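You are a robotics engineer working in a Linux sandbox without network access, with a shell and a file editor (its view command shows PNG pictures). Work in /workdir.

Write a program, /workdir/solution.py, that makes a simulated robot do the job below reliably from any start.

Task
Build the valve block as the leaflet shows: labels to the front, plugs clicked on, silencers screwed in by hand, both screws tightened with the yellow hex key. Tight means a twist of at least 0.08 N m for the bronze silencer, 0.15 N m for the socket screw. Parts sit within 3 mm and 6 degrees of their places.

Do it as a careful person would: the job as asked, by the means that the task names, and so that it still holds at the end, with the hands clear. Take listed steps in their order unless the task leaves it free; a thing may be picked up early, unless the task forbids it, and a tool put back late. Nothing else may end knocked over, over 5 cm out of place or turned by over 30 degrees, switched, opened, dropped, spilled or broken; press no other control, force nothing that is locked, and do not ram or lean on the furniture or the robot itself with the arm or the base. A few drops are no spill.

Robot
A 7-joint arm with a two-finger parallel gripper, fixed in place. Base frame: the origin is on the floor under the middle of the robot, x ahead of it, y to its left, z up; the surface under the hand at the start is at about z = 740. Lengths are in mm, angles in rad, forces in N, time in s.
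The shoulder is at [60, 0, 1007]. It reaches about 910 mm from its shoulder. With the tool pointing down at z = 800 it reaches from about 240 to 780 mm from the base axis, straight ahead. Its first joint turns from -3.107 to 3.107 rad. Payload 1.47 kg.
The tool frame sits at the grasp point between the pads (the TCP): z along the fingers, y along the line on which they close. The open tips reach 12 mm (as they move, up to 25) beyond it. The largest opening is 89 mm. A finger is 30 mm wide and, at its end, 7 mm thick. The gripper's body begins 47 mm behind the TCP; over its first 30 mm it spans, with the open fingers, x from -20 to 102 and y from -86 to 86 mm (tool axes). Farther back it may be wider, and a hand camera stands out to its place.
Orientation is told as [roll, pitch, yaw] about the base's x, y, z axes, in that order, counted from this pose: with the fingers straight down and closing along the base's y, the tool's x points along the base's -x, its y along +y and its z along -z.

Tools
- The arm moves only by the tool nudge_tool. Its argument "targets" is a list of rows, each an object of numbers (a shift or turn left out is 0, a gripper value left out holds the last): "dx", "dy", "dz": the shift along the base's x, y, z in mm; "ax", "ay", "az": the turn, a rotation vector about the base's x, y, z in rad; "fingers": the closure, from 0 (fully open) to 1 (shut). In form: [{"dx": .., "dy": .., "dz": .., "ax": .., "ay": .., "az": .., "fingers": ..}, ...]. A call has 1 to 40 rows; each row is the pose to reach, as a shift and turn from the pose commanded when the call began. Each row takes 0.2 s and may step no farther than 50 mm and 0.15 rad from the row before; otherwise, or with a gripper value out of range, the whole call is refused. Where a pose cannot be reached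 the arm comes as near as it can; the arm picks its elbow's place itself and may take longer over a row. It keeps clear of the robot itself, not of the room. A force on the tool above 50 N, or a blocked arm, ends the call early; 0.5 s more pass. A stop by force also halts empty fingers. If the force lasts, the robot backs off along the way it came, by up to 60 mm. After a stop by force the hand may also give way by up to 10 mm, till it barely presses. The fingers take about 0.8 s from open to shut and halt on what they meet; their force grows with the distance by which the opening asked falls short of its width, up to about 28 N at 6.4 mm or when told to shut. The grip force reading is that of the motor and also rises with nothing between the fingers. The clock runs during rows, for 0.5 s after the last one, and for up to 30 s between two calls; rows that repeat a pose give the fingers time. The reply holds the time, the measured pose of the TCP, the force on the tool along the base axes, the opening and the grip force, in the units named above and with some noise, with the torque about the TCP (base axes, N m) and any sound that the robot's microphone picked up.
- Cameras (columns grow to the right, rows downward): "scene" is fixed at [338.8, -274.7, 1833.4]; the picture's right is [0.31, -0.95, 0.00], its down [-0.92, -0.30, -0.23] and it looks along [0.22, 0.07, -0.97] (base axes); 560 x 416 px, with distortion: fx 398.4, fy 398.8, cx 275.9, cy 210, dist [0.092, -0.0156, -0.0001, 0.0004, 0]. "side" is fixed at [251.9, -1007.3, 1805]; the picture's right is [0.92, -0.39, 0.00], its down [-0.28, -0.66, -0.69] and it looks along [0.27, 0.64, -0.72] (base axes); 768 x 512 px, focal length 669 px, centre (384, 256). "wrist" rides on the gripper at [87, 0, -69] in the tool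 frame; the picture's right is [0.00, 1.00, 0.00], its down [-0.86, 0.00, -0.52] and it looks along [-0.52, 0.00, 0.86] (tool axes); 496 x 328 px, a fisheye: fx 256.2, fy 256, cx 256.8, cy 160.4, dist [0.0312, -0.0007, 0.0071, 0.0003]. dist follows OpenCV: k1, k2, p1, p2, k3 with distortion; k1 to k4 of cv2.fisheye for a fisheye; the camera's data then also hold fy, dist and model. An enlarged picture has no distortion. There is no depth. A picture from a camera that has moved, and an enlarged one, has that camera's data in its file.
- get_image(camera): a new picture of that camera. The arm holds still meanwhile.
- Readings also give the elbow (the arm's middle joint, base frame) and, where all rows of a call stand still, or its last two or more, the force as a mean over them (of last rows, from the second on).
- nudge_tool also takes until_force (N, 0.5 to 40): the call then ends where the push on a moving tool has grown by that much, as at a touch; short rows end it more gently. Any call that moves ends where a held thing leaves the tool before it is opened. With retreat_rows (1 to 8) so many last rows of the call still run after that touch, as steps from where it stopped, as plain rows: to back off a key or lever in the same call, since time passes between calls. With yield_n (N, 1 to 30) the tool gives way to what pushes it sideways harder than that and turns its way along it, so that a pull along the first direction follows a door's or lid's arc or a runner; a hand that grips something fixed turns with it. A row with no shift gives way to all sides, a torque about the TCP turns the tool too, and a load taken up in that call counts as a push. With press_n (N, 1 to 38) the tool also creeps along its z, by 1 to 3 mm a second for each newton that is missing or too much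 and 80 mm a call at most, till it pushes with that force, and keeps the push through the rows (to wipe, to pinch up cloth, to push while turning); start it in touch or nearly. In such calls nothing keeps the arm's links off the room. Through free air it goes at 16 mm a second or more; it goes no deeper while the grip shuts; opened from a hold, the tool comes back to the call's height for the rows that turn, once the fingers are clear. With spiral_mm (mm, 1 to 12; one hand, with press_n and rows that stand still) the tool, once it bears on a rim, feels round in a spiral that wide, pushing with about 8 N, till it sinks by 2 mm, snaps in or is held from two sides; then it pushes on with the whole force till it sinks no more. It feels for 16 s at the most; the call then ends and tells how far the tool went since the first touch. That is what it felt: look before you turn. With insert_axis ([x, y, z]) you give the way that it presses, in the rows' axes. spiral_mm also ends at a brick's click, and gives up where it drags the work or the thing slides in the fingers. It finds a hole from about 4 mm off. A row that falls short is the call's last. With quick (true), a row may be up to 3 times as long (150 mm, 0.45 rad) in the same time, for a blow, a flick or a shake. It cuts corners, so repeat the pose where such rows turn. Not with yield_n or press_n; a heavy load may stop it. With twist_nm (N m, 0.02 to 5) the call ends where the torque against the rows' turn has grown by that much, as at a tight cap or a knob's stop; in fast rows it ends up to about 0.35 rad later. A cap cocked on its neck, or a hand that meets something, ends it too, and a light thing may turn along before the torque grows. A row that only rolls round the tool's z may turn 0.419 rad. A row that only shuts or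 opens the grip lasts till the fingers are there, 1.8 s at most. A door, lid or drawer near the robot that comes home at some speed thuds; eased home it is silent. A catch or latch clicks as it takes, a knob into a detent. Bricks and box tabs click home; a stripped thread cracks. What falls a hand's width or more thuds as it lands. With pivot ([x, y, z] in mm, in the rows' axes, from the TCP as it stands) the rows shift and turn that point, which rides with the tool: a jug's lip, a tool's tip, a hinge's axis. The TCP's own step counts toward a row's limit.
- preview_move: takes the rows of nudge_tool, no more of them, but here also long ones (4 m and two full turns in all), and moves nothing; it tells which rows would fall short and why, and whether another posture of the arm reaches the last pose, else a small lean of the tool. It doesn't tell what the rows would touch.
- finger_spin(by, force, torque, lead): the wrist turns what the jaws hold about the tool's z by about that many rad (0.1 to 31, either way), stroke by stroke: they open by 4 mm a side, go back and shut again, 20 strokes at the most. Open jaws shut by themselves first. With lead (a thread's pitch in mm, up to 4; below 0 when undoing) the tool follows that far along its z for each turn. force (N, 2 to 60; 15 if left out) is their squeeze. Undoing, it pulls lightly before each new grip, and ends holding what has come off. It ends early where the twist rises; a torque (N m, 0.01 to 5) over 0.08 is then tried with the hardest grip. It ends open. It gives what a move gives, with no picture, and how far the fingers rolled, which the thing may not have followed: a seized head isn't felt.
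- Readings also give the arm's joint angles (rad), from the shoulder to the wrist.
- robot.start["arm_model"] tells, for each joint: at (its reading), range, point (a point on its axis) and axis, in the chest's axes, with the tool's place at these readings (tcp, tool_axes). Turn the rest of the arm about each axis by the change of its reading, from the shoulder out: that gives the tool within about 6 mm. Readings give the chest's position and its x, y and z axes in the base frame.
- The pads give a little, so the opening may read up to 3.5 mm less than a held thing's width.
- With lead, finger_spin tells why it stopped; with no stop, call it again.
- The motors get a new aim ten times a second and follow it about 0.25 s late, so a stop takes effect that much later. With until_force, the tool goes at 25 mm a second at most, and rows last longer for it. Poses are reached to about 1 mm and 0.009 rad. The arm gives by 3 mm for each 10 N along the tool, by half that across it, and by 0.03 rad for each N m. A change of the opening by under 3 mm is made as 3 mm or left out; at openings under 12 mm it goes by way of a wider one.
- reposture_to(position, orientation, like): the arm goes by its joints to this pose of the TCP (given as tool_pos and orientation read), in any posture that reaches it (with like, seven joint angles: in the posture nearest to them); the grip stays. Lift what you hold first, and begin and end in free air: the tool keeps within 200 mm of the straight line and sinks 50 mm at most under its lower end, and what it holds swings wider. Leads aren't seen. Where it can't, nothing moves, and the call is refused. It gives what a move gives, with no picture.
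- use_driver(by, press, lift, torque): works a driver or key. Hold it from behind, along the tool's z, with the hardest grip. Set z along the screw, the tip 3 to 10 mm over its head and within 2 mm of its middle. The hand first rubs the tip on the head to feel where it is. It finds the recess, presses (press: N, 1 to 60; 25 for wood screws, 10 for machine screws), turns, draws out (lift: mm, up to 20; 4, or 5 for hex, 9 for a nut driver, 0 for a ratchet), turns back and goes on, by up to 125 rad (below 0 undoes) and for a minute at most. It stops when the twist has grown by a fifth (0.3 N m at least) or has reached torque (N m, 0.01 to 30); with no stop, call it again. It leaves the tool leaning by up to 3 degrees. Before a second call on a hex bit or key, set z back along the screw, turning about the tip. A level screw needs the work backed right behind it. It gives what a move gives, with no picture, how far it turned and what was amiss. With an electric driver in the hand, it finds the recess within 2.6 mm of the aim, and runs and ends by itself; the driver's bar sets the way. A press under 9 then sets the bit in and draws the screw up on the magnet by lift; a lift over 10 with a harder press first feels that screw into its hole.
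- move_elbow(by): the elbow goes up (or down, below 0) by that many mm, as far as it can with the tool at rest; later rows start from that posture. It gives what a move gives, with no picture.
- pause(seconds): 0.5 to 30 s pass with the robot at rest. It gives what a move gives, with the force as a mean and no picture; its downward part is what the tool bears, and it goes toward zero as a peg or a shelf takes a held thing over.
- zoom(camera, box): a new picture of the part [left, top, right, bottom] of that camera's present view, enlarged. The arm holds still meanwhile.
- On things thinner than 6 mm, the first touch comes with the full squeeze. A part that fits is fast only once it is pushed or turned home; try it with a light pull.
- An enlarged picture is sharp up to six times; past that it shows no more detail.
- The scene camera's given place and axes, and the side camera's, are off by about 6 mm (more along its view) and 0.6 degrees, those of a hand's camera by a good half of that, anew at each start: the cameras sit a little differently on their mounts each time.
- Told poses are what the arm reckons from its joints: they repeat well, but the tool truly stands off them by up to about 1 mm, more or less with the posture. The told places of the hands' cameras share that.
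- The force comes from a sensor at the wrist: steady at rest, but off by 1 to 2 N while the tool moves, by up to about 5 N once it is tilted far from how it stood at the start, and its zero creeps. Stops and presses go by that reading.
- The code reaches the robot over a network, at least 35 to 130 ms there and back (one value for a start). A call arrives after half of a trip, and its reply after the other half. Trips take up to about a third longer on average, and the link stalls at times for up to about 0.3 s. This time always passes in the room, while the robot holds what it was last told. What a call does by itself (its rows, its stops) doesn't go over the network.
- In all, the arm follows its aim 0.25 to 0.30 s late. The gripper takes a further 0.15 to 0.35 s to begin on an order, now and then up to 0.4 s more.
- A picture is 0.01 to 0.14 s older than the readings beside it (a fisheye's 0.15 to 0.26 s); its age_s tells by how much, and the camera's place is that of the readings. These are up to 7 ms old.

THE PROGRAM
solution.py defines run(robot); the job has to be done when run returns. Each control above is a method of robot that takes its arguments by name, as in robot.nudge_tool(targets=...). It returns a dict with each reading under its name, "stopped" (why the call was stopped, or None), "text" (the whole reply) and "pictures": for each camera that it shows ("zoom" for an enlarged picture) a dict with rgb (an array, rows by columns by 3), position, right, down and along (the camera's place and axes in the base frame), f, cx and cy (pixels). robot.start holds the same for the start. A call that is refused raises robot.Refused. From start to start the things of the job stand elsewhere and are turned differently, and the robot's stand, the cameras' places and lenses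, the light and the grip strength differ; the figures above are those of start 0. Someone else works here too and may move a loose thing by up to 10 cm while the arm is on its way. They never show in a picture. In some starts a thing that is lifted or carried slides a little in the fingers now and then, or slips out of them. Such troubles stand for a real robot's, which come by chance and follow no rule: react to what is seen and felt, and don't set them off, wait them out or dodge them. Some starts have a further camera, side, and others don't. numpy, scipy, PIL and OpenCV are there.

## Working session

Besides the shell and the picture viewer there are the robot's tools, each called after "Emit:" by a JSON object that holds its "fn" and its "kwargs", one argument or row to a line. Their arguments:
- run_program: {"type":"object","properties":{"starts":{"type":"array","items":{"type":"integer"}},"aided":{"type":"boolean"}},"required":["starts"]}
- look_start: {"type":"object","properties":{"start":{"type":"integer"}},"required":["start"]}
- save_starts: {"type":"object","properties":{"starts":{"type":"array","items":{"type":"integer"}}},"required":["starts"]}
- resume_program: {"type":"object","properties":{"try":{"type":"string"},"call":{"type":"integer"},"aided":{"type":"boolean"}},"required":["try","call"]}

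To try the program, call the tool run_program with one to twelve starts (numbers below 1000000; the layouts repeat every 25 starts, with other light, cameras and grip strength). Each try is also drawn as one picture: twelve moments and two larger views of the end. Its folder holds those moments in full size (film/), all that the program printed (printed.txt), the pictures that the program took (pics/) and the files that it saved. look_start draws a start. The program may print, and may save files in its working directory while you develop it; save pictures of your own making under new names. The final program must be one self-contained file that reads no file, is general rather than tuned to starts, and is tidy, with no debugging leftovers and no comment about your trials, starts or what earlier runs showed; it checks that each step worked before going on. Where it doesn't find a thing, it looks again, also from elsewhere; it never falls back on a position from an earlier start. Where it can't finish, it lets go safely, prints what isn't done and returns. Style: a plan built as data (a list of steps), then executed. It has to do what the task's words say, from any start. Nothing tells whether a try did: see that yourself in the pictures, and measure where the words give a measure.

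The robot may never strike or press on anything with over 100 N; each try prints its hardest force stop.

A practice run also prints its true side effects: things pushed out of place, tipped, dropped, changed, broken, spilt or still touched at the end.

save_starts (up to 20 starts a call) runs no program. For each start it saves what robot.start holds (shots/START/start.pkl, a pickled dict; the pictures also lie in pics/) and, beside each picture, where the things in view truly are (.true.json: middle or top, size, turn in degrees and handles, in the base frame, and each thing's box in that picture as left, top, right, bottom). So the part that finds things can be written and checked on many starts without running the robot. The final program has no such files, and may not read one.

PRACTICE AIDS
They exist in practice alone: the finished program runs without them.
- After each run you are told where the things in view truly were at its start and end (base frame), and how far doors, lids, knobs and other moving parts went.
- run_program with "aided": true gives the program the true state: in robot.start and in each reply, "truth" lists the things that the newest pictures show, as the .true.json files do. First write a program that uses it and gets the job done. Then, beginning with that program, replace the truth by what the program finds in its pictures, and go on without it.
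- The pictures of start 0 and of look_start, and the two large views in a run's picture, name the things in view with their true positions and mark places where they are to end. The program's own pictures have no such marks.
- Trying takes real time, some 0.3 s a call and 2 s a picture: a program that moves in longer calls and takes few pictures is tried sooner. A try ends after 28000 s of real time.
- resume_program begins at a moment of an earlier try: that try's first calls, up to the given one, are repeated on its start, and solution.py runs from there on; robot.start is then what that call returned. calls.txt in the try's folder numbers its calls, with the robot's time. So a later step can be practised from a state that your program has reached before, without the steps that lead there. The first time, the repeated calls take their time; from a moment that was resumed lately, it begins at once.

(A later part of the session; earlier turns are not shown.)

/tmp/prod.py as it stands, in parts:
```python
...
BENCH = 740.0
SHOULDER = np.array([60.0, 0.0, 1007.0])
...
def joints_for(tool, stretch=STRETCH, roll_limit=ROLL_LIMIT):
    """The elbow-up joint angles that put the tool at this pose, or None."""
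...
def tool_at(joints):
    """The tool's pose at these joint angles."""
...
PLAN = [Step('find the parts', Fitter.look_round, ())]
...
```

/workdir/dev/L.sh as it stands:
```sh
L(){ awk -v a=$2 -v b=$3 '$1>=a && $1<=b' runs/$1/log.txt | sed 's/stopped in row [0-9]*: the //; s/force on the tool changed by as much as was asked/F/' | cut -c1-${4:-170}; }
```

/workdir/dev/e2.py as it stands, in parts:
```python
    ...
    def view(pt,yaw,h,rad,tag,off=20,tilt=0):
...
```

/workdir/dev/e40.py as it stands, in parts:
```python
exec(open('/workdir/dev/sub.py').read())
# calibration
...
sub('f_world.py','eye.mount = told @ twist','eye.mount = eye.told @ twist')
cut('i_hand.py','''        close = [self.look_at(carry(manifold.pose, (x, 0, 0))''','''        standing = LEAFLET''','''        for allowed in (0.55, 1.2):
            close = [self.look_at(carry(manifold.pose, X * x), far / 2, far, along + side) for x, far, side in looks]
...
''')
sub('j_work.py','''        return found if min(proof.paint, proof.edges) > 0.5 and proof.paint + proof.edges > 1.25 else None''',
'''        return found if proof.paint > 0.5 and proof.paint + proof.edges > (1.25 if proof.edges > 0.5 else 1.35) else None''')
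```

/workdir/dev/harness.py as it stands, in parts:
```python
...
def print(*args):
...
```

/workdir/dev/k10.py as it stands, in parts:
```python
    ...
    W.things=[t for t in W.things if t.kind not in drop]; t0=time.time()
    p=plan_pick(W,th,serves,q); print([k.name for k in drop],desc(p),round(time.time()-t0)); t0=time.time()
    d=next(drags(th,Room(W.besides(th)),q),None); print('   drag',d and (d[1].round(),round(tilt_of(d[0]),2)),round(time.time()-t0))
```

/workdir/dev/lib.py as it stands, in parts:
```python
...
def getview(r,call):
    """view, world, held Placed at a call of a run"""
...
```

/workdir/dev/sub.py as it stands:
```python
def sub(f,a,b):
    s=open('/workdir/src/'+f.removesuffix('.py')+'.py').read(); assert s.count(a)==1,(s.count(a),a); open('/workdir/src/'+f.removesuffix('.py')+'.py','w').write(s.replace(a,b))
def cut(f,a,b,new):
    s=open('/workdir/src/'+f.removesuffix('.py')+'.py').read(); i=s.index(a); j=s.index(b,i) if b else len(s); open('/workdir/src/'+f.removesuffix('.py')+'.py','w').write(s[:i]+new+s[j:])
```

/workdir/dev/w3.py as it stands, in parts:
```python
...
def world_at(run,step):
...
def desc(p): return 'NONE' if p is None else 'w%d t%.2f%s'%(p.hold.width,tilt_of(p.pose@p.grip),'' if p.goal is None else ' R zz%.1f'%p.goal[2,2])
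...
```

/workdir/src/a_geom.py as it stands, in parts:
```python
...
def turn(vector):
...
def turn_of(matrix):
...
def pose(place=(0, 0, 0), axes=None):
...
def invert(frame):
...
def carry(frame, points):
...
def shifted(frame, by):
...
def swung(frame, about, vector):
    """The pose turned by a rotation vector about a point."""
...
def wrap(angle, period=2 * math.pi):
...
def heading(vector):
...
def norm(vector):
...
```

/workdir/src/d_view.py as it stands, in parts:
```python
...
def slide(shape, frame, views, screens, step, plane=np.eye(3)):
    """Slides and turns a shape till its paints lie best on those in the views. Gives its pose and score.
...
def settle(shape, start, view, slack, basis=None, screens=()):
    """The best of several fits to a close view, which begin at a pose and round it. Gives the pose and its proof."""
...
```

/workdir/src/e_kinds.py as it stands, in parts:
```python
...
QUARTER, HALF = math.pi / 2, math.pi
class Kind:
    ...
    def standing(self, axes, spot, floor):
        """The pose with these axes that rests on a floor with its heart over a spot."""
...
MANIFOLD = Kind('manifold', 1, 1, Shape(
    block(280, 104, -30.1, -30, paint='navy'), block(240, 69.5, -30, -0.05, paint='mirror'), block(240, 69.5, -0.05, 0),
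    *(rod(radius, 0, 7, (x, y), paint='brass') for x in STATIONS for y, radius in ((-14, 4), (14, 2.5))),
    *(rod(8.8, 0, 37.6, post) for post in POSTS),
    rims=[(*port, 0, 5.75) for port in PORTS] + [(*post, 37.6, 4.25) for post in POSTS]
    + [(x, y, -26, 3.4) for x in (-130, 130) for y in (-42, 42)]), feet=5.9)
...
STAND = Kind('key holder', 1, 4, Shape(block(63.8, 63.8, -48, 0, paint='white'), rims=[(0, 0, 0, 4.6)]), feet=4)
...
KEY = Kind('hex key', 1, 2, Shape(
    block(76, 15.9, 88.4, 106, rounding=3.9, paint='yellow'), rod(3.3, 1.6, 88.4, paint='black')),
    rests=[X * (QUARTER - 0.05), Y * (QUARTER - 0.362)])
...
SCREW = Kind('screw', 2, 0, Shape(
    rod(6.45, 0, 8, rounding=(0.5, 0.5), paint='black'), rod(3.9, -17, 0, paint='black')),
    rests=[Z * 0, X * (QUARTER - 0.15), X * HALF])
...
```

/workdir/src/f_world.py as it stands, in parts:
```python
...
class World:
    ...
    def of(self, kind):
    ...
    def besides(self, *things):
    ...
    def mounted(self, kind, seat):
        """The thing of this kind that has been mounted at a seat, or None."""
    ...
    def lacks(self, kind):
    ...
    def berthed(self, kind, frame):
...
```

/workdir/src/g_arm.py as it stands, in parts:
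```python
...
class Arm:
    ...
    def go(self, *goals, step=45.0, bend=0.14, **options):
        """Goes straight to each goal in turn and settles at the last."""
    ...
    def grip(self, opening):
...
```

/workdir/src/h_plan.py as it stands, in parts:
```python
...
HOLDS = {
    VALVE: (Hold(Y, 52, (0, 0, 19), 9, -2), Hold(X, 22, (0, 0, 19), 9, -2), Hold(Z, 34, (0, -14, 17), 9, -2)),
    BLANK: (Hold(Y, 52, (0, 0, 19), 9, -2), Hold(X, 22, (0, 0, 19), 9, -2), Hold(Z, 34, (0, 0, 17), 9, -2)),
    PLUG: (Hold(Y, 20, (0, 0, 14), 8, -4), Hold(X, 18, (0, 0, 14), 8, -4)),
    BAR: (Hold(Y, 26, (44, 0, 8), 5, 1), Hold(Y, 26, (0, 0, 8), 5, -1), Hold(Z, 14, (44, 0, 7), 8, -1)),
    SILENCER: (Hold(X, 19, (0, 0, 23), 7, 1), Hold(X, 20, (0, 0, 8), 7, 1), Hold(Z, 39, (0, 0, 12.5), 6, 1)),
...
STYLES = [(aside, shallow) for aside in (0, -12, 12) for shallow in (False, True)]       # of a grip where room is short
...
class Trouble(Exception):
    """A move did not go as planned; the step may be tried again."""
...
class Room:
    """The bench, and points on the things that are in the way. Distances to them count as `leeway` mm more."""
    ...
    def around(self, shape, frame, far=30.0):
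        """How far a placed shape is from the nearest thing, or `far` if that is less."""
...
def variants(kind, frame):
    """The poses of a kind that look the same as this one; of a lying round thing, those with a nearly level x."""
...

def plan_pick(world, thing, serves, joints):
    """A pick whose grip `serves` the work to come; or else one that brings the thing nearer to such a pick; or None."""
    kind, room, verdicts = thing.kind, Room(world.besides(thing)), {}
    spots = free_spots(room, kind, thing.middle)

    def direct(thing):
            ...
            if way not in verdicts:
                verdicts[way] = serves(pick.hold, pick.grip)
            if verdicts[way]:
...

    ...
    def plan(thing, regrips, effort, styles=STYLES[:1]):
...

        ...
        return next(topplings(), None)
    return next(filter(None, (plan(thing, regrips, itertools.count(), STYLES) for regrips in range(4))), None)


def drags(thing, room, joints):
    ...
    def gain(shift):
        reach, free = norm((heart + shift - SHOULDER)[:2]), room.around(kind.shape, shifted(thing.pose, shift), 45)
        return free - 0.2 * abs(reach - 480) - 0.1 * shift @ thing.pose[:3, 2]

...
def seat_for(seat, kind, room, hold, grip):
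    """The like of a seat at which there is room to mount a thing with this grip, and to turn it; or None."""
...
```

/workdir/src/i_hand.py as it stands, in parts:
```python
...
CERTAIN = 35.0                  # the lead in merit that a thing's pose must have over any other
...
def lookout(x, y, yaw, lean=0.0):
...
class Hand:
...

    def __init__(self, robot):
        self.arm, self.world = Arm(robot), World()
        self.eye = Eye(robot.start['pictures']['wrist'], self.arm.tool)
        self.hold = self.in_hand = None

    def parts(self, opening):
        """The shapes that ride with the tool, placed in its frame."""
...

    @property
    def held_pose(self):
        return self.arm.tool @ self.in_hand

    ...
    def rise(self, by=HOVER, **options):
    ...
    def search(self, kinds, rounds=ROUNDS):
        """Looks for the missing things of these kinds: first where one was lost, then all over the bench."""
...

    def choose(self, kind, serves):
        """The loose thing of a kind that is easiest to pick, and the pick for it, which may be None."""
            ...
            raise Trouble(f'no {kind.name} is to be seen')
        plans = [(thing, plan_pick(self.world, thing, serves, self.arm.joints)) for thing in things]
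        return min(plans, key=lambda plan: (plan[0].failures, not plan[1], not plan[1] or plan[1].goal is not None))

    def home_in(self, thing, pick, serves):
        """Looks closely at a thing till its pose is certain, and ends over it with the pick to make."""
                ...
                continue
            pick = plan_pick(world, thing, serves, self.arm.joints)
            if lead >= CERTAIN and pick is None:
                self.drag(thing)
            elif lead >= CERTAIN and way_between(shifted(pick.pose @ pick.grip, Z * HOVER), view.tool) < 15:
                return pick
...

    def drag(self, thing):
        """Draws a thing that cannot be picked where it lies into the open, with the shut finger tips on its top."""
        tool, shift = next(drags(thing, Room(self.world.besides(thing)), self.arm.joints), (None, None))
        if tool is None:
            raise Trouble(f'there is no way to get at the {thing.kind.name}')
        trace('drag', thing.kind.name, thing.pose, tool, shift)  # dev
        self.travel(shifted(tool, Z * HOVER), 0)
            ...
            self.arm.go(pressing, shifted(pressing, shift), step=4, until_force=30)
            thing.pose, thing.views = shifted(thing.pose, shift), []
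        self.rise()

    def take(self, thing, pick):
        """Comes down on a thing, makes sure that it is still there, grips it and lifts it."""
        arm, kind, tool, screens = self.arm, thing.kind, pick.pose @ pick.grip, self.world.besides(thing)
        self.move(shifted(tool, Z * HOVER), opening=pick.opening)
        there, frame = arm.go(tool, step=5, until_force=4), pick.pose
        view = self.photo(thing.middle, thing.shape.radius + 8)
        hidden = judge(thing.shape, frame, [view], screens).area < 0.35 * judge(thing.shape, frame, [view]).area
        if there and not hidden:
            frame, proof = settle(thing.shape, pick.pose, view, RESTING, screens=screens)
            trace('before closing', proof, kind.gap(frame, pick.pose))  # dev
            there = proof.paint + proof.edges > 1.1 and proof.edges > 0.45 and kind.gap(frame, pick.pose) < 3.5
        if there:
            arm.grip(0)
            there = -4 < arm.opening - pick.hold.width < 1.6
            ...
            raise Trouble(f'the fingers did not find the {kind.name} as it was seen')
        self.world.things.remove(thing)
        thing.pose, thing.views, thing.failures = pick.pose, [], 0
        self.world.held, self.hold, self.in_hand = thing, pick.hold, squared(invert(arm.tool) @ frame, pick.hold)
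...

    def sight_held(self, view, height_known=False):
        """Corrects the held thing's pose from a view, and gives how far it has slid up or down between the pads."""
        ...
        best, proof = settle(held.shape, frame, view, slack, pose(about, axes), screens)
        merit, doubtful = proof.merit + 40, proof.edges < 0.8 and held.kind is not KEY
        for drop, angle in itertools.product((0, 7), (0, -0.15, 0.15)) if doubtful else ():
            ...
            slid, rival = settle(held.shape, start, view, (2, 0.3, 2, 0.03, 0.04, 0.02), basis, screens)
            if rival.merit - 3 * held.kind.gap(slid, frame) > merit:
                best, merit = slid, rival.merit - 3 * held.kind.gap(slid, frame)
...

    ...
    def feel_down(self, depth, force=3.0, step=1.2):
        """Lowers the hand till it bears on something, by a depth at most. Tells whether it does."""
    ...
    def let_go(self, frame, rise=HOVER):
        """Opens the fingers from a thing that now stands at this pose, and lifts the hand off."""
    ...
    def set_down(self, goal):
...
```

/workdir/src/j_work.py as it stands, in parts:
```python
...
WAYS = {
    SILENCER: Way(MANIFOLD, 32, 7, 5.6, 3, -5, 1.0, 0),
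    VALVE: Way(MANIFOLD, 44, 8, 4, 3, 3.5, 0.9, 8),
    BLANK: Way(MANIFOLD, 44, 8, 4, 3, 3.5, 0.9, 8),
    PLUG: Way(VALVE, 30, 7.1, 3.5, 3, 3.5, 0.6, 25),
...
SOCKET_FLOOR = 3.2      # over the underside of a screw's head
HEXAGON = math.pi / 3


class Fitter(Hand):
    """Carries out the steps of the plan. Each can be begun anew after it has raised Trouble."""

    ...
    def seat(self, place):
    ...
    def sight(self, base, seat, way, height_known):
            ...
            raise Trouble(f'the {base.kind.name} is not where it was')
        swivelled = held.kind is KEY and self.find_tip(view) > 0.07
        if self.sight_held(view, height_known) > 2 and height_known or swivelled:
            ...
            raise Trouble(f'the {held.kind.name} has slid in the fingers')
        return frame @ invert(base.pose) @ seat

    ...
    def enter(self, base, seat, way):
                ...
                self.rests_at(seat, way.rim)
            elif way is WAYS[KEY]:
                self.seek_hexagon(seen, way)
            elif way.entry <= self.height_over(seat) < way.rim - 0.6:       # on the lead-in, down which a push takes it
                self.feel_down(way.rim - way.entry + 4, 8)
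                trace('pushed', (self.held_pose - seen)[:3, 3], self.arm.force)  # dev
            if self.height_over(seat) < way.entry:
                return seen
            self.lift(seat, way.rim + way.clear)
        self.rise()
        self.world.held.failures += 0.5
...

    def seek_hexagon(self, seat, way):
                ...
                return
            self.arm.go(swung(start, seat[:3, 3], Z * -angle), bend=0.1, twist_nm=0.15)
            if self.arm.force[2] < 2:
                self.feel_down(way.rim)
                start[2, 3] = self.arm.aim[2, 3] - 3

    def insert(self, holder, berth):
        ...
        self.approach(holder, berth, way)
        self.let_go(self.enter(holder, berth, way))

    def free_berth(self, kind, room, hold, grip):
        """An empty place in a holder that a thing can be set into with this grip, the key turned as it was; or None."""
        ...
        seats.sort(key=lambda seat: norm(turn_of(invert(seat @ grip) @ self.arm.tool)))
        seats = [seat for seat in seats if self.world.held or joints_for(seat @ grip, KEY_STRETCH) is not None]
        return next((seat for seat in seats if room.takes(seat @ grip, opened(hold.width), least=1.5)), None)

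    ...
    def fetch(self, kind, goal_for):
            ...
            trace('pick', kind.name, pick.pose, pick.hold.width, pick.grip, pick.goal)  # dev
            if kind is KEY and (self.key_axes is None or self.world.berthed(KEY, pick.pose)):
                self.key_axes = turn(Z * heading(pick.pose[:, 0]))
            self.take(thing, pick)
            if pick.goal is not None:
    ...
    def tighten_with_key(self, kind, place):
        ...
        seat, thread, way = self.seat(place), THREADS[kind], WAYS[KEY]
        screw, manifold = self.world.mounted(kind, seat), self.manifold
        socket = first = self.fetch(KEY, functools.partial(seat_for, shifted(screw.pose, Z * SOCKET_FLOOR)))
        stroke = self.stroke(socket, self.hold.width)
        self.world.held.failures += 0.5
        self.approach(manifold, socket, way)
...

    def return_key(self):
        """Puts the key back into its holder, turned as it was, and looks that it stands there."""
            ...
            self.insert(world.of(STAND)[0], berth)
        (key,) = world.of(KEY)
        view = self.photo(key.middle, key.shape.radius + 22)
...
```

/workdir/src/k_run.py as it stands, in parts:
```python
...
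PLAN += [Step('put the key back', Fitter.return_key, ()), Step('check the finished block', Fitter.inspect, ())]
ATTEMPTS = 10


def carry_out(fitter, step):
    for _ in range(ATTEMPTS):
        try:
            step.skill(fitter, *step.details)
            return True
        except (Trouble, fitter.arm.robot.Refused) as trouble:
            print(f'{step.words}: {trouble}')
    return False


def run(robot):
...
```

View /workdir/view/a.png

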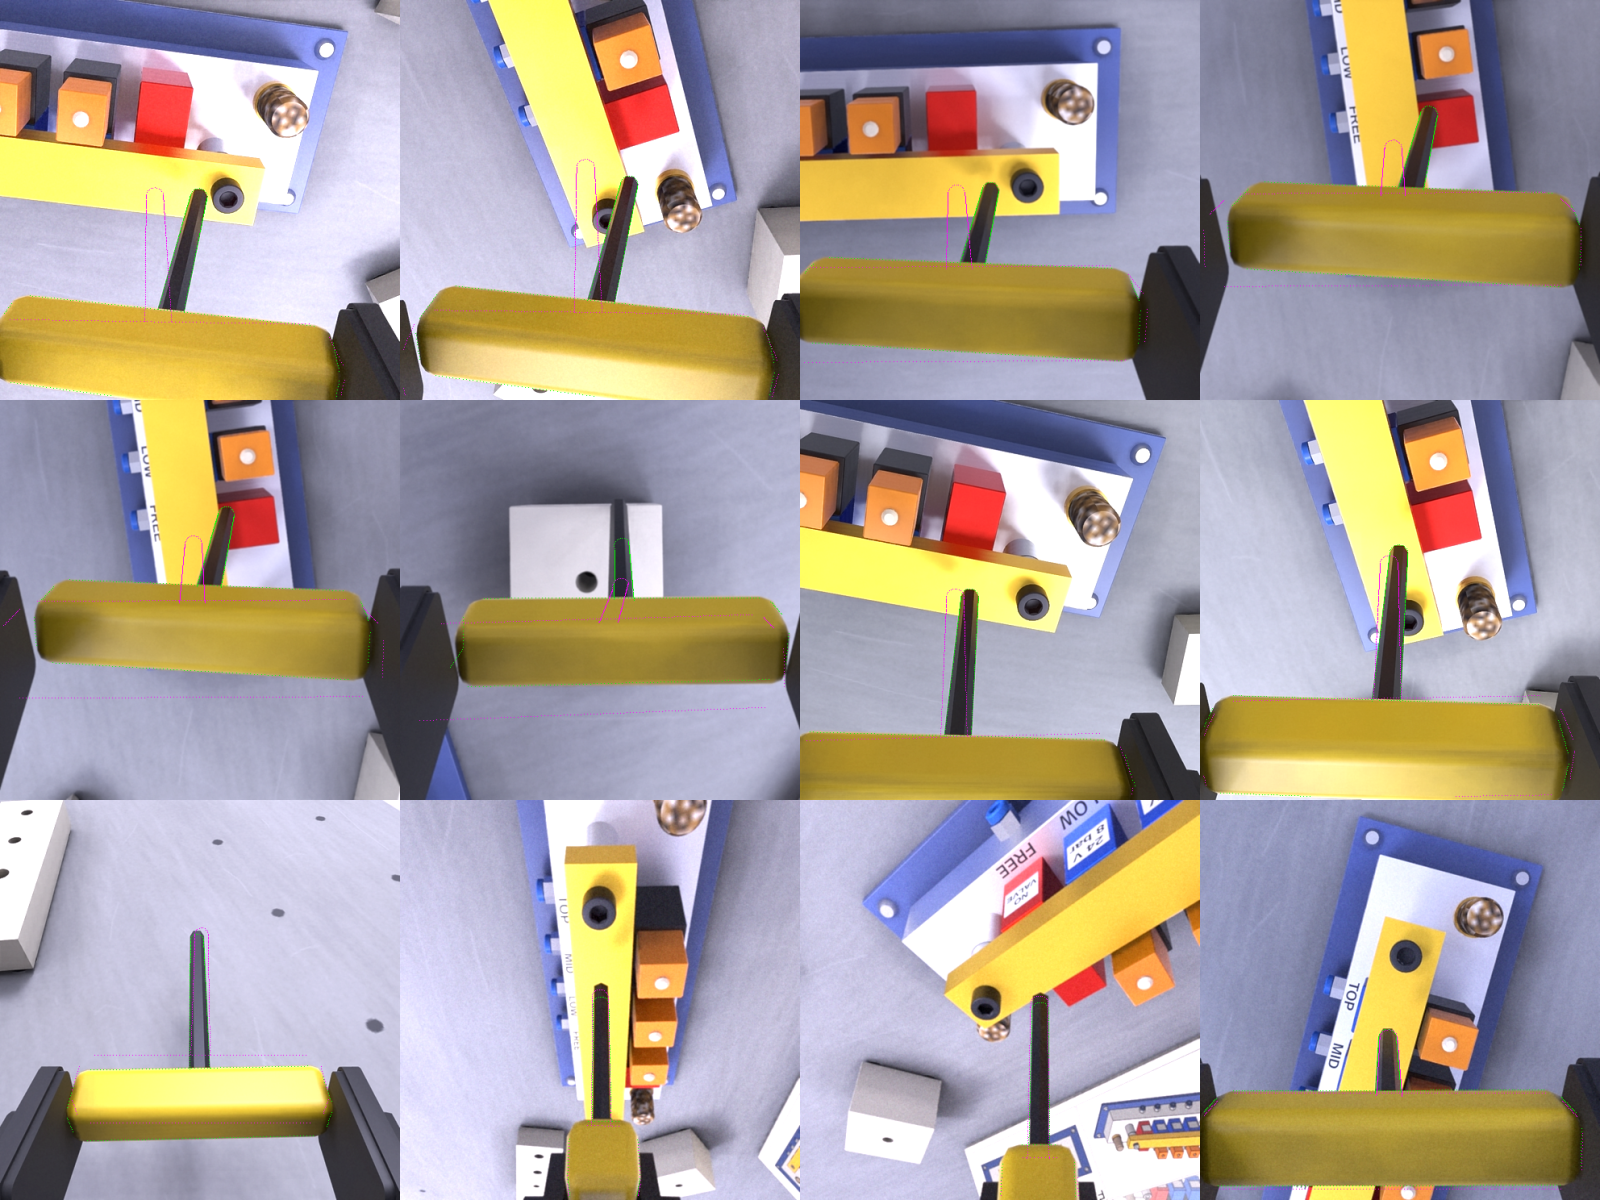

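```bash
cd /workdir; . dev/L.sh; L 039_start202 615 700 150 | grep -v " base \| over "; echo; L 039_start203 590 616 150 | grep -v " base \| over "; echo;  L 039_start209 552 588 150 | grep -v " base \| over "; sed -n 582,588p runs/039_start209/calls.txt; sed -n 606,615p runs/039_start203/calls.txt
```

```text
 615 1159.3 wind 1.888 0.190 [-1.5  1.5  0.6] None
 616 1160.3 wind 1.968 0.210 [-0.9  1.   0.2] None
 617 1161.4 wind 2.048 0.260 [-1.8  2.1  0.6] None
 618 1162.4 wind 2.128 0.259 [-0.2  0.8  0.3] None
 619 1163.4 wind 2.208 0.318 [-0.4  2.3  0.3] None
 623 1166.5 measured screw [-0.19 -0.05 -0.01] [ 0.    0.2  -0.12][-0.    -0.     0.001] P(a172 s1.00 p0.76 e0.98 m81)
 623 1166.5 ==== step 21 tighten the right screw with the key cpu 96
 626 1175.6 tip -0.010 132.836
 626 1175.6 held 0 [0.34 0.13 0.  ][ 0.002 -0.003  0.003] P(a2117 s0.67 p0.95 e0.87 m384) P(a2117 s0.67 p0.95 e0.87 m384)
 630 1181.6 rim 0.913 F
 633 1183.8 tip -0.010 132.514
 633 1183.8 held 0 [0.42 0.34 0.02][-0.002 -0.004  0.006] P(a2527 s0.79 p0.80 e0.74 m287) P(a2527 s0.79 p0.80 e0.74 m287)
 636 1188.8 tap [0. 0. 0.] [ 0.28 -0.33 -0.85] [ 0.8 -0.6  0.9]
 637 1198.7 wind 2.483 -0.000 [0.1 1.1 0.2] torque grew by the amount asked
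 638 1199.7 wind 2.563 0.048 [0.  2.3 0.3] None
 639 1200.8 wind 2.643 0.039 [0.1 1.9 0.3] None
 640 1201.8 wind 2.723 0.049 [0.2 1.8 0.2] None
 641 1205.4 wind 3.669 0.067 [1.8 2.  0.1] None
 646 1212.0 tip -0.010 130.884
 646 1212.0 held 0 [ 0.56 -0.    0.  ][-0.002 -0.006  0.005] P(a2494 s0.78 p0.79 e0.73 m272) P(a2494 s0.78 p0.79 e0.73 m272)
 649 1216.9 tap [0. 0. 0.] [ 0.09 -0.54  2.58] [ 0.5 -0.7  0.2]
 655 1224.5 tip -0.150 12.861
 655 1224.5 held 0 [4.86 2.05 0.11][ 0.007 -0.05  -0.009] P(a2081 s0.65 p0.92 e0.26 m57) P(a2081 s0.65 p0.92 e0.26 m57)
 658 1229.8 tap [0.  0.3 0. ] [0.49 0.21 5.93] [ 0.3 -0.2  0.6]
 661 1232.0 tip 0.035 123.321
 661 1232.0 held 0 [-0.85  1.49  0.03][ 0.005  0.009 -0.007] P(a2937 s0.92 p0.87 e0.34 m125) P(a2937 s0.92 p0.87 e0.34 m125)
 664 1236.6 tap [-0.6  0.3  0. ] [-1.52  1.07  0.01] [ 0.1 -0.2  0.6]
 665 1237.6 wind 0.082 -0.011 [0.2 0.1 0.4] torque grew by the amount asked
 666 1238.7 wind 0.162 0.046 [-0.4  1.5  0.7] None
 667 1239.7 wind 0.242 0.077 [-0.8  1.5  0.8] None
 668 1240.7 wind 0.322 0.123 [0.  2.6 0.2] None
 669 1241.7 wind 0.402 0.107 [-0.6  1.3  0.4] None
 670 1242.8 wind 0.482 0.160 [-0.9  0.5  0.6] None
 671 1243.8 wind 0.562 0.139 [-0.7  0.5  0.7] None
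 672 1244.9 wind 0.642 0.127 [-0.8  1.8  0.6] None
 673 1245.9 wind 0.722 0.155 [-0.3  2.3  0.3] None
 674 1247.1 wind 0.802 0.176 [0.5 1.1 0.2] None
 675 1248.3 wind 0.882 0.187 [-0.2  1.5  0.5] None
 676 1249.3 wind 0.962 0.177 [-0.2  1.6  0.1] None
 677 1250.4 wind 1.042 0.186 [0.2 2.2 0.1] None
 678 1251.4 wind 1.122 0.208 [-0.5  1.7  0.5] None
 679 1252.6 wind 1.202 0.247 [ 0.9  0.  -0.1] None
 680 1253.7 wind 1.282 0.236 [0.6 1.6 0.6] None
 681 1254.7 wind 1.362 0.249 [0.2 0.4 0.3] None
 682 1255.7 wind 1.442 0.271 [-0.3 -0.2  0.4] None
 686 1259.0 measured screw [ 0.28 -0.24 -0.  ] [0.04 0.   0.87][ 0.001 -0.    -0.002] P(a172 s1.00 p0.74 e0.96 m77)
 686 1259.0 ==== step 22 put the key back cpu 98
 689 1265.7 tip 0.000 103.694
 689 1265.7 held 0 [-0.37  0.51 -0.01][ 0.003  0.004 -0.003] P(a1676 s0.53 p0.86 e0.72 m237) P(a1676 s0.53 p0.86 e0.72 m237)
 693 1271.5 rim 0.401 F
 696 1273.6 tip -0.005 85.469
 696 1273.6 held 0 [ 0.16  0.61 -0.05][-0.005 -0.001 -0.01 ] P(a1771 s0.56 p0.85 e0.73 m244) P(a1771 s0.56 p0.85 e0.73 m244)
 700 1285.8 tap [0. 0. 0.] [-0.01 -0.54 -0.17] [ 0.6 -0.1  0.8]

 590 1132.5 wind 2.925 0.059 [ 0.8 -0.7 -2.7] None
 591 1133.5 wind 3.005 0.059 [ 0.6 -1.3 -2.6] None
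 592 1134.5 wind 3.085 0.059 [ 0.6 -1.  -2.5] None
 593 1135.5 wind 3.165 0.069 [ 0.6 -1.1 -3. ] None
 594 1136.5 wind 3.245 0.067 [ 1.2 -2.2 -3. ] None
 595 1137.5 wind 3.293 0.068 [ 0.6 -1.2 -2.4] None
 600 1143.7 tip -0.005 98.131
 600 1143.7 held 0 [-0.29  0.1   0.  ][0.003 0.003 0.001] P(a2868 s0.91 p0.77 e0.72 m295) P(a2868 s0.91 p0.77 e0.72 m295)
 603 1147.3 tap [0. 0. 0.] [-0.63 -0.95  6.56] [-0.6 -2.1  0. ]
 606 1149.3 tip 0.000 107.173
 606 1149.3 held 0 [-0.24  0.08  0.  ][-0.002  0.002 -0.002] P(a2893 s0.92 p0.85 e0.75 m363) P(a2893 s0.92 p0.85 e0.75 m363)
 609 1153.6 tap [0. 0. 0.] [-0.32 -0.08  4.39] [ 0.  -2.  -0.3]
 615 1162.8 tip -0.130 58.764
 615 1162.8 held 0 [ 0.11 -0.62  0.02][ 0.005 -0.001  0.001] P(a2762 s0.93 p0.82 e0.16 m-17) P(a2762 s0.93 p0.82 e0.16 m-17)
 616 1165.7 !! tighten the right screw with the key: the hex key has slid in the fingers

 554 1072.8 tip -0.010 123.092
 554 1072.8 held 0 [ 0.1  -0.38  0.01][ 0.003 -0.001  0.002] P(a2531 s0.78 p0.96 e0.97 m479) P(a2531 s0.78 p0.96 e0.97 m479)
 558 1078.7 rim 1.119 F
 561 1080.8 tip -0.010 127.064
 561 1080.8 held 0 [0.57 0.12 0.  ][ 0.001 -0.006 -0.004] P(a2913 s0.89 p0.83 e0.74 m323) P(a2913 s0.89 p0.83 e0.74 m323)
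 564 1085.2 tap [0. 0. 0.] [ 0.23 -0.63  2.96] [ 0.2 -0.4  0.5]
 566 1097.5 wind 3.151 -0.029 [ 0.3 -0.2 -0.7] torque grew by the amount asked
 567 1098.6 wind 3.231 0.031 [ 0.2 -0.3 -2. ] None
 568 1099.6 wind 3.294 0.041 [ 0.   0.  -2.7] None
 573 1106.0 tip 0.005 123.829
 573 1106.0 held 0 [-0.83 -0.09  0.  ][ 0.     0.009 -0.002] P(a2766 s0.85 p0.87 e0.70 m312) P(a2766 s0.85 p0.87 e0.70 m312)
 576 1110.2 tap [0. 0. 0.] [-0.49 -0.63  7.3 ] [ 0.1 -0.1  0.5]
 579 1112.2 tip -0.020 120.901
 579 1112.2 held 0 [ 1.02 -0.05  0.  ][ 0.001 -0.011 -0.001] P(a2962 s0.91 p0.90 e0.88 m446) P(a2962 s0.91 p0.90 e0.88 m446)
 582 1116.4 tap [0.  0.3 0. ] [-0.36 -0.09  2.5 ] [ 0.5 -0.5 -1.7]
 588 1125.4 tip -0.350 -26.332
 588 1125.4 held 0 [-6.39  0.41  0.2 ][ 0.001  0.066 -0.   ] P(a2155 s0.67 p0.87 e0.11 m-41) P(a2155 s0.67 p0.87 e0.11 m-41)
582 1116.4 s nudge_tool
583 1119.2 s nudge_tool
584 1120.9 s nudge_tool
585 1122.5 s nudge_tool
586 1123.5 s nudge_tool
587 1125.4 s nudge_tool
588 1125.5 s zoom
606 1149.4 s zoom
607 1150.9 s nudge_tool
608 1151.9 s nudge_tool
609 1153.6 s nudge_tool
610 1156.0 s nudge_tool
611 1158.4 s nudge_tool
612 1160.0 s nudge_tool
613 1161.0 s nudge_tool
614 1162.8 s nudge_tool
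615 1162.9 s zoom
```

```bash
cd /workdir; cat > dev/e41.py <<'E'
exec(open('/workdir/dev/sub.py').read())
# ---- held key: wide fit
cut('i_hand.py','''        merit, doubtful = proof.merit + 40''','''            if rival.merit - 3 *''','''        merit, doubtful = proof.merit + 40, proof.edges < (0.4 if held.kind is KEY else 0.8)
        cants = (0, -0.08, 0.08, -0.16, 0.16) if held.kind is KEY else (0,)
        for drop, angle, cant in itertools.product((0, 7), (0, -0.15, 0.15), cants) if doubtful else ():
            start = swung(shifted(frame, Z * -drop), view.tool[:3, 3], across * angle + axes[:, 0] * cant)
            start = slide(held.shape, start, [view], screens, 3, np.roll(axes, 1, axis=1))[0]
            basis = pose(carry(start, self.hold.heart), axes)
            slid, rival = settle(held.shape, start, view, (2, 0.3, 2, 0.03, 0.04, 0.02), basis, screens)
''')
# ---- key bookkeeping
sub('i_hand.py','''        self.hold = self.in_hand = None
''','''        self.hold = self.in_hand = None
        self.key_yaw = self.key_skew = 0.0      # how the key stood in its holder, and how far from that it was put back
''')
sub('i_hand.py','''        self.world.things.remove(thing)
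        thing.pose, thing.views, thing.failures''','''        if kind is KEY and self.world.berthed(KEY, pick.pose):
            self.key_yaw = heading(pick.pose[:, 0]) - self.key_skew
        self.world.things.remove(thing)
        thing.pose, thing.views, thing.failures''')
cut('j_work.py','''    def __init__(self, robot):''','''    @property
    def manifold''','')
sub('j_work.py','''            if kind is KEY and (self.key_axes is None or self.world.berthed(KEY, pick.pose)):
                self.key_axes = turn(Z * heading(pick.pose[:, 0]))
''','')
sub('j_work.py','''        self.let_go(self.enter(holder, berth, way))
''','''        seen = self.enter(holder, berth, way)
        if kind is KEY:
            self.key_skew = wrap(heading(seen[:, 0]) - self.key_yaw, HALF)
        self.let_go(seen)
''')
cut('j_work.py','''    def free_berth(''','''        seats = [seat for seat in seats if self.world.held''','''    def free_berth(self, kind, room, hold, grip, askew=QUARTER):
        """An empty place in a holder that a thing can be set into with this grip, or None.

        The key is to stand as nearly as may be as it stood, and so far `askew` at most.
        """
        others = [thing for thing in self.world.things if not thing.kind.folds and thing.kind.count > 1]
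        berths = [berth for berth in self.world.berths(kind)
                  if all(norm((berth - thing.pose)[:3, 3]) > 15 for thing in others)]
        if kind is KEY:
            seats = [pose(berth[:3, 3], turn(Z * (self.key_yaw + skew))) for berth in berths for skew in SKEWS
                     if abs(wrap(skew, HALF)) <= askew]
        else:
            seats = sorted((each for berth in berths for each in variants(kind, berth)),
                           key=lambda seat: norm(turn_of(invert(seat @ grip) @ self.arm.tool)))
''')
sub('j_work.py','''HEXAGON = math.pi / 3
''','''HEXAGON = math.pi / 3
# How the key, which looks the same from both sides, may be turned in its holder from how it stood; the best first.
SKEWS = [side + way * 0.19 * step for steps in (range(3), range(3, 9)) for side in (0, HALF) for step in steps
         for way in (1, -1)]
''')
cut('j_work.py','''    def return_key(self):''','''        (key,) = world.of(KEY)''','''    def stow_key(self, askew):
        """Stands the key in its holder, so far askew at most, unless it stands there like that already."""
        world = self.world
        if world.lacks(STAND) or world.lacks(KEY) or world.lost_at is not None:
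            self.search([STAND, KEY])
        if world.lacks(STAND):
            raise Trouble('the key holder is not to be seen')
        if abs(self.key_skew) > askew or not any(world.berthed(KEY, key.pose) for key in world.of(KEY)):
            berth = self.fetch(KEY, functools.partial(self.free_berth, askew=askew))
            self.insert(world.of(STAND)[0], berth)

    def return_key(self):
        """Puts the key back into its holder, turned as it was, and looks that it stands there."""
        world = self.world
        self.stow_key(QUARTER)
        self.stow_key(0.45)
''')
sub('j_work.py','''        screw, manifold = self.world.mounted(kind, seat), self.manifold
''','''        screw, manifold = self.world.mounted(kind, seat), self.manifold
        if not self.world.held:     # only from its holder can the key be gripped upright
            self.stow_key(QUARTER)
''')
# ---- entering the socket
cut('j_work.py','''            elif way is WAYS[KEY]:
                self.seek_hexagon''','''            if self.height_over(seat) < way.entry:
                return seen''','''            else:
                if way.entry <= self.height_over(seat) < way.rim - 0.6:     # on the lead-in, down which a push takes it
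                    self.feel_down(way.rim - way.entry + 4, 8)
                    trace('pushed', (self.held_pose - seen)[:3, 3], self.arm.force)  # dev
                if way is WAYS[KEY]:
                    self.seek_hexagon(seen, way)
''')
sub('j_work.py','''            self.arm.go(swung(start, seat[:3, 3], Z * -angle), bend=0.1, twist_nm=0.15)
''','''            self.arm.go(swung(start, seat[:3, 3], Z * -angle), bend=0.1, twist_nm=0.15)
            trace('seek', self.height_over(seat), self.twist_about(seat[:3, 3]), self.arm.force, self.arm.stopped)  # dev
            self.arm.go(swung(self.arm.aim, seat[:3, 3], Z * 0.06))     # under twist it neither sinks nor comes out
            trace('eased', self.height_over(seat), self.twist_about(seat[:3, 3]), self.arm.force)  # dev
''')
cut('j_work.py','''        swivelled = held.kind is KEY and self.find_tip''','''        return frame @ invert(base.pose) @ seat''','''        cant, swing = self.in_hand[1, 2], self.find_tip(view) if held.kind is KEY else 0
        drop = self.sight_held(view, height_known)
        canted = held.kind is KEY and abs(self.in_hand[1, 2] - cant) > 0.07
        if drop > 2 and height_known or swing > 0.07 or canted:
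            held.failures += 0.5 * canted
            self.rise(20)
            raise Trouble(f'the {held.kind.name} has slid in the fingers')
''')
# ---- planning: obstacles as a list, setting aside
sub('h_plan.py','''def plan_pick(world, thing, serves, joints):
    """A pick whose grip `serves` the work to come; or else one that brings the thing nearer to such a pick; or None."""
    kind, room, verdicts = thing.kind, Room(world.besides(thing)), {}
''','''def plan_pick(thing, others, serves, joints):
    """A pick whose grip `serves` the work to come; or else one that brings the thing nearer to such a pick; or None.

    With no work to come, the pick is one to set the thing aside with.
    """
    kind, room, verdicts = thing.kind, Room(others), {}
''')
sub('h_plan.py','''                verdicts[way] = serves(pick.hold, pick.grip)''','''                verdicts[way] = serves is None or serves(pick.hold, pick.grip)''')
sub('h_plan.py','''    return next(filter(None, (plan(thing, regrips, itertools.count(), STYLES) for regrips in range(4))), None)''',
'''    plans = (plan(thing, regrips, itertools.count(), STYLES) for regrips in (range(4) if serves else (1,)))
    return next(filter(None, plans), None)''')
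sub('h_plan.py','''        return free - 0.2 * abs(reach - 480) - 0.1 * shift @ thing.pose[:3, 2]''',
'''        return free - 0.2 * abs(reach - 480) - 0.5 * max(420 - (heart + shift)[0], 0) - 0.1 * shift @ thing.pose[:3, 2]''')
sub('i_hand.py','''        plans = [(thing, plan_pick(self.world, thing, serves, self.arm.joints)) for thing in things]''',
'''        plans = [(thing, self.pick_for(thing, serves)) for thing in things]''')
sub('i_hand.py','''    def choose(self, kind, serves):''','''    def pick_for(self, thing, serves, *without):
        return plan_pick(thing, self.world.besides(thing, *without), serves, self.arm.joints)

    def choose(self, kind, serves):''')
sub('i_hand.py','''            pick = plan_pick(world, thing, serves, self.arm.joints)
            if lead >= CERTAIN and pick is None:
                self.drag(thing)
''','''            pick = self.pick_for(thing, serves)
            if lead >= CERTAIN and pick is None:
                if not self.drag(thing) and not (serves and self.make_way(thing, serves)):
                    raise Trouble(f'there is no way to get at the {thing.kind.name}')
''')
sub('i_hand.py','''        """Draws a thing that cannot be picked where it lies into the open, with the shut finger tips on its top."""
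''','''        """Draws a thing into the open with the shut finger tips on its top. Tells whether there was room to try."""
''')
sub('i_hand.py','''        if tool is None:
            raise Trouble(f'there is no way to get at the {thing.kind.name}')
''','''        if tool is None:
            return False
''')
sub('i_hand.py','''            thing.pose, thing.views = shifted(thing.pose, shift), []
        self.rise()
''','''            thing.pose, thing.views = shifted(thing.pose, shift), []
        self.rise()
        return True

    def make_way(self, thing, serves):
        """Sets aside a loose thing that keeps the hand from another. Tells whether there was one."""
        for other in self.world.besides(thing):
            near = other.kind in HOLDS and not other.fixed and norm(other.middle - thing.middle) < 170
            if near and self.pick_for(thing, serves, other) and self.pick_for(other, None):
                pick = self.home_in(other, None, None)
                trace('aside', other.kind.name, pick.pose, pick.hold.width, pick.grip, pick.goal)  # dev
                self.take(other, pick)
                self.set_down(pick.goal)
                return True
        return False
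''')
E
python3 dev/e41.py; sed -i 's/plan_pick(W,th,serves,q)/plan_pick(th,W.besides(th),serves,q)/' dev/w3.py dev/k10.py; grep -n "def wrap" -A4 src/a_geom.py
cat > dev/k12.py <<'E'
exec(open('/workdir/dev/lib.py').read())
cases=[('039_start209',588),('039_start209',597),('039_start203',615),('039_start203',620),('039_start203',627),('039_start203',659),('039_start202',655),('039_start202',661),('037_start201',1154),('039_start225',583),('039_start225',623),('039_start211',527)]
def trace(*a):
    if a[0]=='held': print('   ',a[1],a[2].round(2),'%.2f -> %.2f'%(a[3].edges,a[4].edges),end=' ')
for r,c in cases:
    v,W,held=getview(r,c); f=Fitter.__new__(Fitter); f.world=W; W.held=held; f.in_hand=invert(v.tool)@held.pose; f.hold=HOLDS[KEY][1 if '225' in r else 0]; t0=time.time()
    print(r,c,end=' '); cant=f.in_hand[1,2]; s=f.find_tip(v); d=f.sight_held(v,True); print('swing %.2f drop %.1f cant %.2f %.0fs'%(s,d,f.in_hand[1,2]-cant,time.time()-t0))
E
python3 dev/k12.py
```

```text
61:def wrap(angle, period=2 * math.pi):
62-    return (angle + period / 2) % period - period / 2
63-
64-
65-def heading(vector):
039_start209 588     1 [16.15 15.27 -2.05  0.14 -0.17 -0.02] 0.11 -> 0.85 swing 0.00 drop 2.0 cant -0.14 10s
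039_start209 597     1 [16.01 16.36 -3.09  0.15 -0.16  0.  ] 0.18 -> 0.85 swing 0.00 drop 3.1 cant -0.16 11s
039_start203 615     1 [-11.57  13.78  -7.32   0.13   0.14   0.02] 0.16 -> 0.98 swing 0.13 drop 7.3 cant -0.13 9s
039_start203 620     1 [-10.04  14.04  -5.62   0.12   0.12  -0.  ] 0.16 -> 0.97 swing 0.00 drop 5.6 cant -0.13 9s
039_start203 627     1 [ -3.87  13.17 -12.51   0.11   0.05  -0.01] 0.12 -> 0.91 swing 0.00 drop 12.5 cant -0.12 10s
039_start203 659     1 [ 6.91  3.59  0.45  0.02 -0.12 -0.02] 0.20 -> 0.82 swing 0.00 drop 0.4 cant -0.03 8s
039_start202 655     1 [-1.79  5.44  4.43  0.05 -0.02 -0.02] 0.26 -> 0.95 swing 0.00 drop 4.4 cant -0.05 9s
039_start202 661     1 [ 0.07  3.35 -2.8   0.03  0.03 -0.03] 0.34 -> 0.78 swing 0.04 drop 2.8 cant -0.04 11s
037_start201 1154     1 [ 4.69 -2.24  2.49 -0.    0.02  0.02] 0.36 -> 0.97 swing 0.00 drop 2.5 cant 0.02 8s
039_start225 583     0 [-0.28  0.29  0.01  0.    0.   -0.  ] 0.41 -> 0.41 swing 0.03 drop 0.0 cant -0.00 0s
039_start225 623     0 [-1.46  0.52 -0.   -0.    0.02  0.  ] 0.44 -> 0.44 swing 0.00 drop 0.0 cant -0.01 0s
039_start211 527     0 [-0.88 -0.3   0.   -0.    0.01  0.  ] 0.51 -> 0.51 swing 0.00 drop 0.0 cant 0.00 0s
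```

```bash
cd /workdir; cat > dev/e42.py <<'E'
exec(open('/workdir/dev/sub.py').read())
sub('i_hand.py','''        cants = (0, -0.08, 0.08, -0.16, 0.16) if held.kind is KEY else (0,)
''','''        cants, loose = (0,), (2, 0.3, 2, 0.03, 0.04, 0.02)
        if held.kind is KEY:        # held by its ends, it can also cant between the pads
            cants, loose = (0, -0.08, 0.08, -0.16, 0.16), (2, 1, 2, 0.05, 0.05, 0.03)
''')
sub('i_hand.py','settle(held.shape, start, view, (2, 0.3, 2, 0.03, 0.04, 0.02), basis, screens)','settle(held.shape, start, view, loose, basis, screens)')
sub('k_run.py','''ATTEMPTS = 10


def carry_out(fitter, step):
    for _ in range(ATTEMPTS):
''','''ATTEMPTS = 10
PATIENCE = 600      # the seconds of computing after which a step is not begun anew


def carry_out(fitter, step):
    deadline = time.process_time() + PATIENCE
    for _ in range(ATTEMPTS):
''')
sub('k_run.py','''            print(f'{step.words}: {trouble}')
    return False''','''            print(f'{step.words}: {trouble}')
        if time.process_time() > deadline:
            break
    return False''')
E
python3 dev/e42.py; sed -n 1,25p src/a_geom.py; python3 dev/k12.py | head -8
```

```text
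"""Builds the valve block: silencers, valves, blanking block, plugs, clamp bar and screws.

Lengths are in mm, angles in rad. A pose is a 4 x 4 matrix. The job is the list PLAN at the end of the file.
"""
import functools
import itertools
import math
from collections import namedtuple

import cv2
import numpy as np
from scipy.optimize import least_squares
from scipy.spatial.transform import Rotation

# ---------------------------------------------------------------- poses

X, Y, Z = np.eye(3)


def turn(vector):
    return cv2.Rodrigues(np.asarray(vector, float))[0]


def turn_of(matrix):
    return Rotation.from_matrix(matrix[:3, :3]).as_rotvec()
039_start209 588     1 [ 2.78 17.71 -5.43  0.17 -0.01  0.02] 0.11 -> 0.91 swing 0.00 drop 5.4 cant -0.17 13s
039_start209 597     1 [ 9.45 17.13 -3.73  0.17 -0.09  0.01] 0.18 -> 0.98 swing 0.00 drop 3.7 cant -0.17 15s
039_start203 615     1 [-11.73  13.9   -7.47   0.13   0.14   0.02] 0.16 -> 0.99 swing 0.13 drop 7.5 cant -0.14 11s
039_start203 620     1 [-10.58  13.97  -6.01   0.12   0.12  -0.01] 0.16 -> 0.98 swing 0.00 drop 6.0 cant -0.12 12s
039_start203 627     1 [ -5.32  13.53 -13.84   0.11   0.07  -0.01] 0.12 -> 0.89 swing 0.00 drop 13.8 cant -0.12 12s
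039_start203 659     1 [ 2.69  0.74 -2.48 -0.02 -0.07 -0.03] 0.20 -> 0.81 swing 0.00 drop 2.5 cant 0.02 11s
039_start202 655     1 [-0.51  5.62  1.26  0.05 -0.01 -0.02] 0.26 -> 0.98 swing 0.00 drop 1.3 cant -0.06 12s
039_start202 661     1 [ 0.56  3.58 -4.07  0.04  0.04 -0.03] 0.34 -> 0.88 swing 0.04 drop 4.1 cant -0.05 14s
```

```bash
cd /workdir; cat > dev/k13.py <<'E'
exec(open('/workdir/dev/w3.py').read().split("if __name__")[0])
import types
def fitter(W,q):
    f=Fitter.__new__(Fitter); f.world=W; f.arm=types.SimpleNamespace(joints=q,tool=tool_at(q)); f.key_yaw=f.key_skew=0; return f
q=joints_for(lookout(600,10,QUARTER))
if sys.argv[1]=='a':
    v,W,held=getview('039_start210',606); f=fitter(W,q)
    th=W.loose(SCREW)[0]; M=W.of(MANIFOLD)[0].pose; seat=M@pose(np.array(PLAN[18].details[1],float))
    serves=lambda h,g: seat_for(seat,SCREW,Room([t for t in W.things if t.fixed or t.kind is not SCREW]),h,g) is not None
    key=W.of(KEY)[0]; t0=time.time(); p=f.pick_for(key,None); print(desc(p),p and p.goal.round(1),p and p.grip.round(2),time.time()-t0)
else:
    rng=np.random.default_rng(int(sys.argv[1]))
    for run in sorted(glob.glob('/workdir/runs/03[79]_start*/state20.pkl'))[int(sys.argv[1])::2]:
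        run=run.split('/')[-2]; W=world_at(run,20); f=fitter(W,q); key=W.of(KEY)[0]; f.key_yaw=heading(key.pose[:,0]); stand=W.of(STAND)[0]
        M=W.of(MANIFOLD)[0].pose; seat=M@pose(np.array(PLAN[20].details[1],float)+Z*4.2)
        while True:
            key.pose=KEY.standing(turn(Z*rng.uniform(0,7))@KEY.rests[0],np.array([rng.uniform(420,700),rng.uniform(-400,300),0]),BENCH)
            if Room(W.besides(key)).around(KEY.shape,key.pose)>8: break
        room=Room(W.besides(key)); t0=time.time(); s='%s r%d '%(run,norm((stand.middle-SHOULDER)[:2]))
        p=f.pick_for(key,lambda h,g: f.free_berth(KEY,room,h,g) is not None); s+=desc(p)+' %.0fs'%(time.time()-t0)
        while p is not None and p.goal is not None:
            key.pose=p.goal; p=f.pick_for(key,lambda h,g: f.free_berth(KEY,room,h,g) is not None); s+=' > '+desc(p)
        if p:
            b=f.free_berth(KEY,room,p.hold,p.grip); f.key_skew=wrap(heading(b[:,0])-f.key_yaw,HALF); key.pose=b; s+=' skew %.2f'%f.key_skew
            p=f.pick_for(key,lambda h,g: seat_for(seat,KEY,room,h,g) is not None); s+=' | '+desc(p)
            if p and p.goal is None:
                f.key_yaw=heading(p.pose[:,0])-f.key_skew; W.things.remove(key); W.held=key
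                b=f.free_berth(KEY,room,p.hold,p.grip); f.key_skew=wrap(heading(b[:,0])-f.key_yaw,HALF); s+=' back %.2f'%f.key_skew
                W.things.append(key); W.held=None; key.pose=b
                if abs(f.key_skew)>0.45:
                    def serves(h,g): return f.free_berth(KEY,room,h,g,0.45) is not None
                    p=f.pick_for(key,serves); s+=' | '+desc(p)
        print(s,'%.0fs'%(time.time()-t0),flush=True)
E
sed -i 's/^import math$/import math\nimport time/' src/a_geom.py; grep -n "^import\|^from" src/a_geom.py; python3 dev/k13.py a; (timeout 500 python3 dev/k13.py 0 > /tmp/k0.txt & timeout 500 python3 dev/k13.py 1 > /tmp/k1.txt; wait); cat /tmp/k0.txt /tmp/k1.txt
```

```text
5:import functools
6:import itertools
7:import math
8:import time
9:from collections import namedtuple
11:import cv2
12:import numpy as np
13:from scipy.optimize import least_squares
14:from scipy.spatial.transform import Rotation
NONE None None 0.910790205001831
037_start201 r674 w76 t0.47 0s skew 0.19 | w76 t0.00 back 0.00 0s
037_start213 r666 w76 t0.14 R zz0.0 0s > w76 t0.39 skew -0.38 | w76 t0.00 back 0.00 1s
037_start216 r706 w76 t0.47 0s skew 0.19 | w76 t0.09 back 0.00 0s
037_start224 r747 w76 t0.47 0s skew -0.38 | w76 t0.35 back 0.00 0s
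039_start203 r768 w76 t0.39 1s skew -1.14 | w16 t0.44 back -0.95 | w76 t0.52 1s
039_start206 r652 w76 t0.74 0s skew -0.38 | w76 t0.00 back 0.00 0s
039_start208 r718 w76 t0.47 0s skew 0.38 | w76 t0.17 back 0.00 0s
039_start211 r771 w76 t0.47 0s skew 0.19 | w76 t0.44 back 0.00 0s
039_start218 r683 w76 t0.47 0s skew 0.00 | w76 t0.00 back 0.00 0s
037_start212 r704 w76 t0.30 1s skew 0.00 | w76 t0.09 back 0.00 1s
037_start214 r721 w76 t0.12 1s skew 0.38 | w76 t0.26 back 0.00 1s
037_start223 r755 w76 t0.47 0s skew 0.38 | w76 t0.35 back 0.00 0s
039_start202 r669 w76 t0.74 0s skew 0.57 | w76 t0.00 back 0.38 0s
039_start204 r704 w76 t0.47 0s skew 0.00 | w76 t0.09 back 0.00 0s
039_start207 r597 w76 t0.47 0s skew 0.57 | w76 t0.00 back 0.19 0s
039_start209 r697 w76 t0.47 0s skew 0.57 | w76 t0.09 back 0.19 0s
039_start217 r736 w76 t0.74 0s skew 0.00 | w76 t0.35 back 0.00 0s
039_start225 r788 w76 t0.21 0s skew -0.19 | w16 t0.52 back 0.00 0s
```

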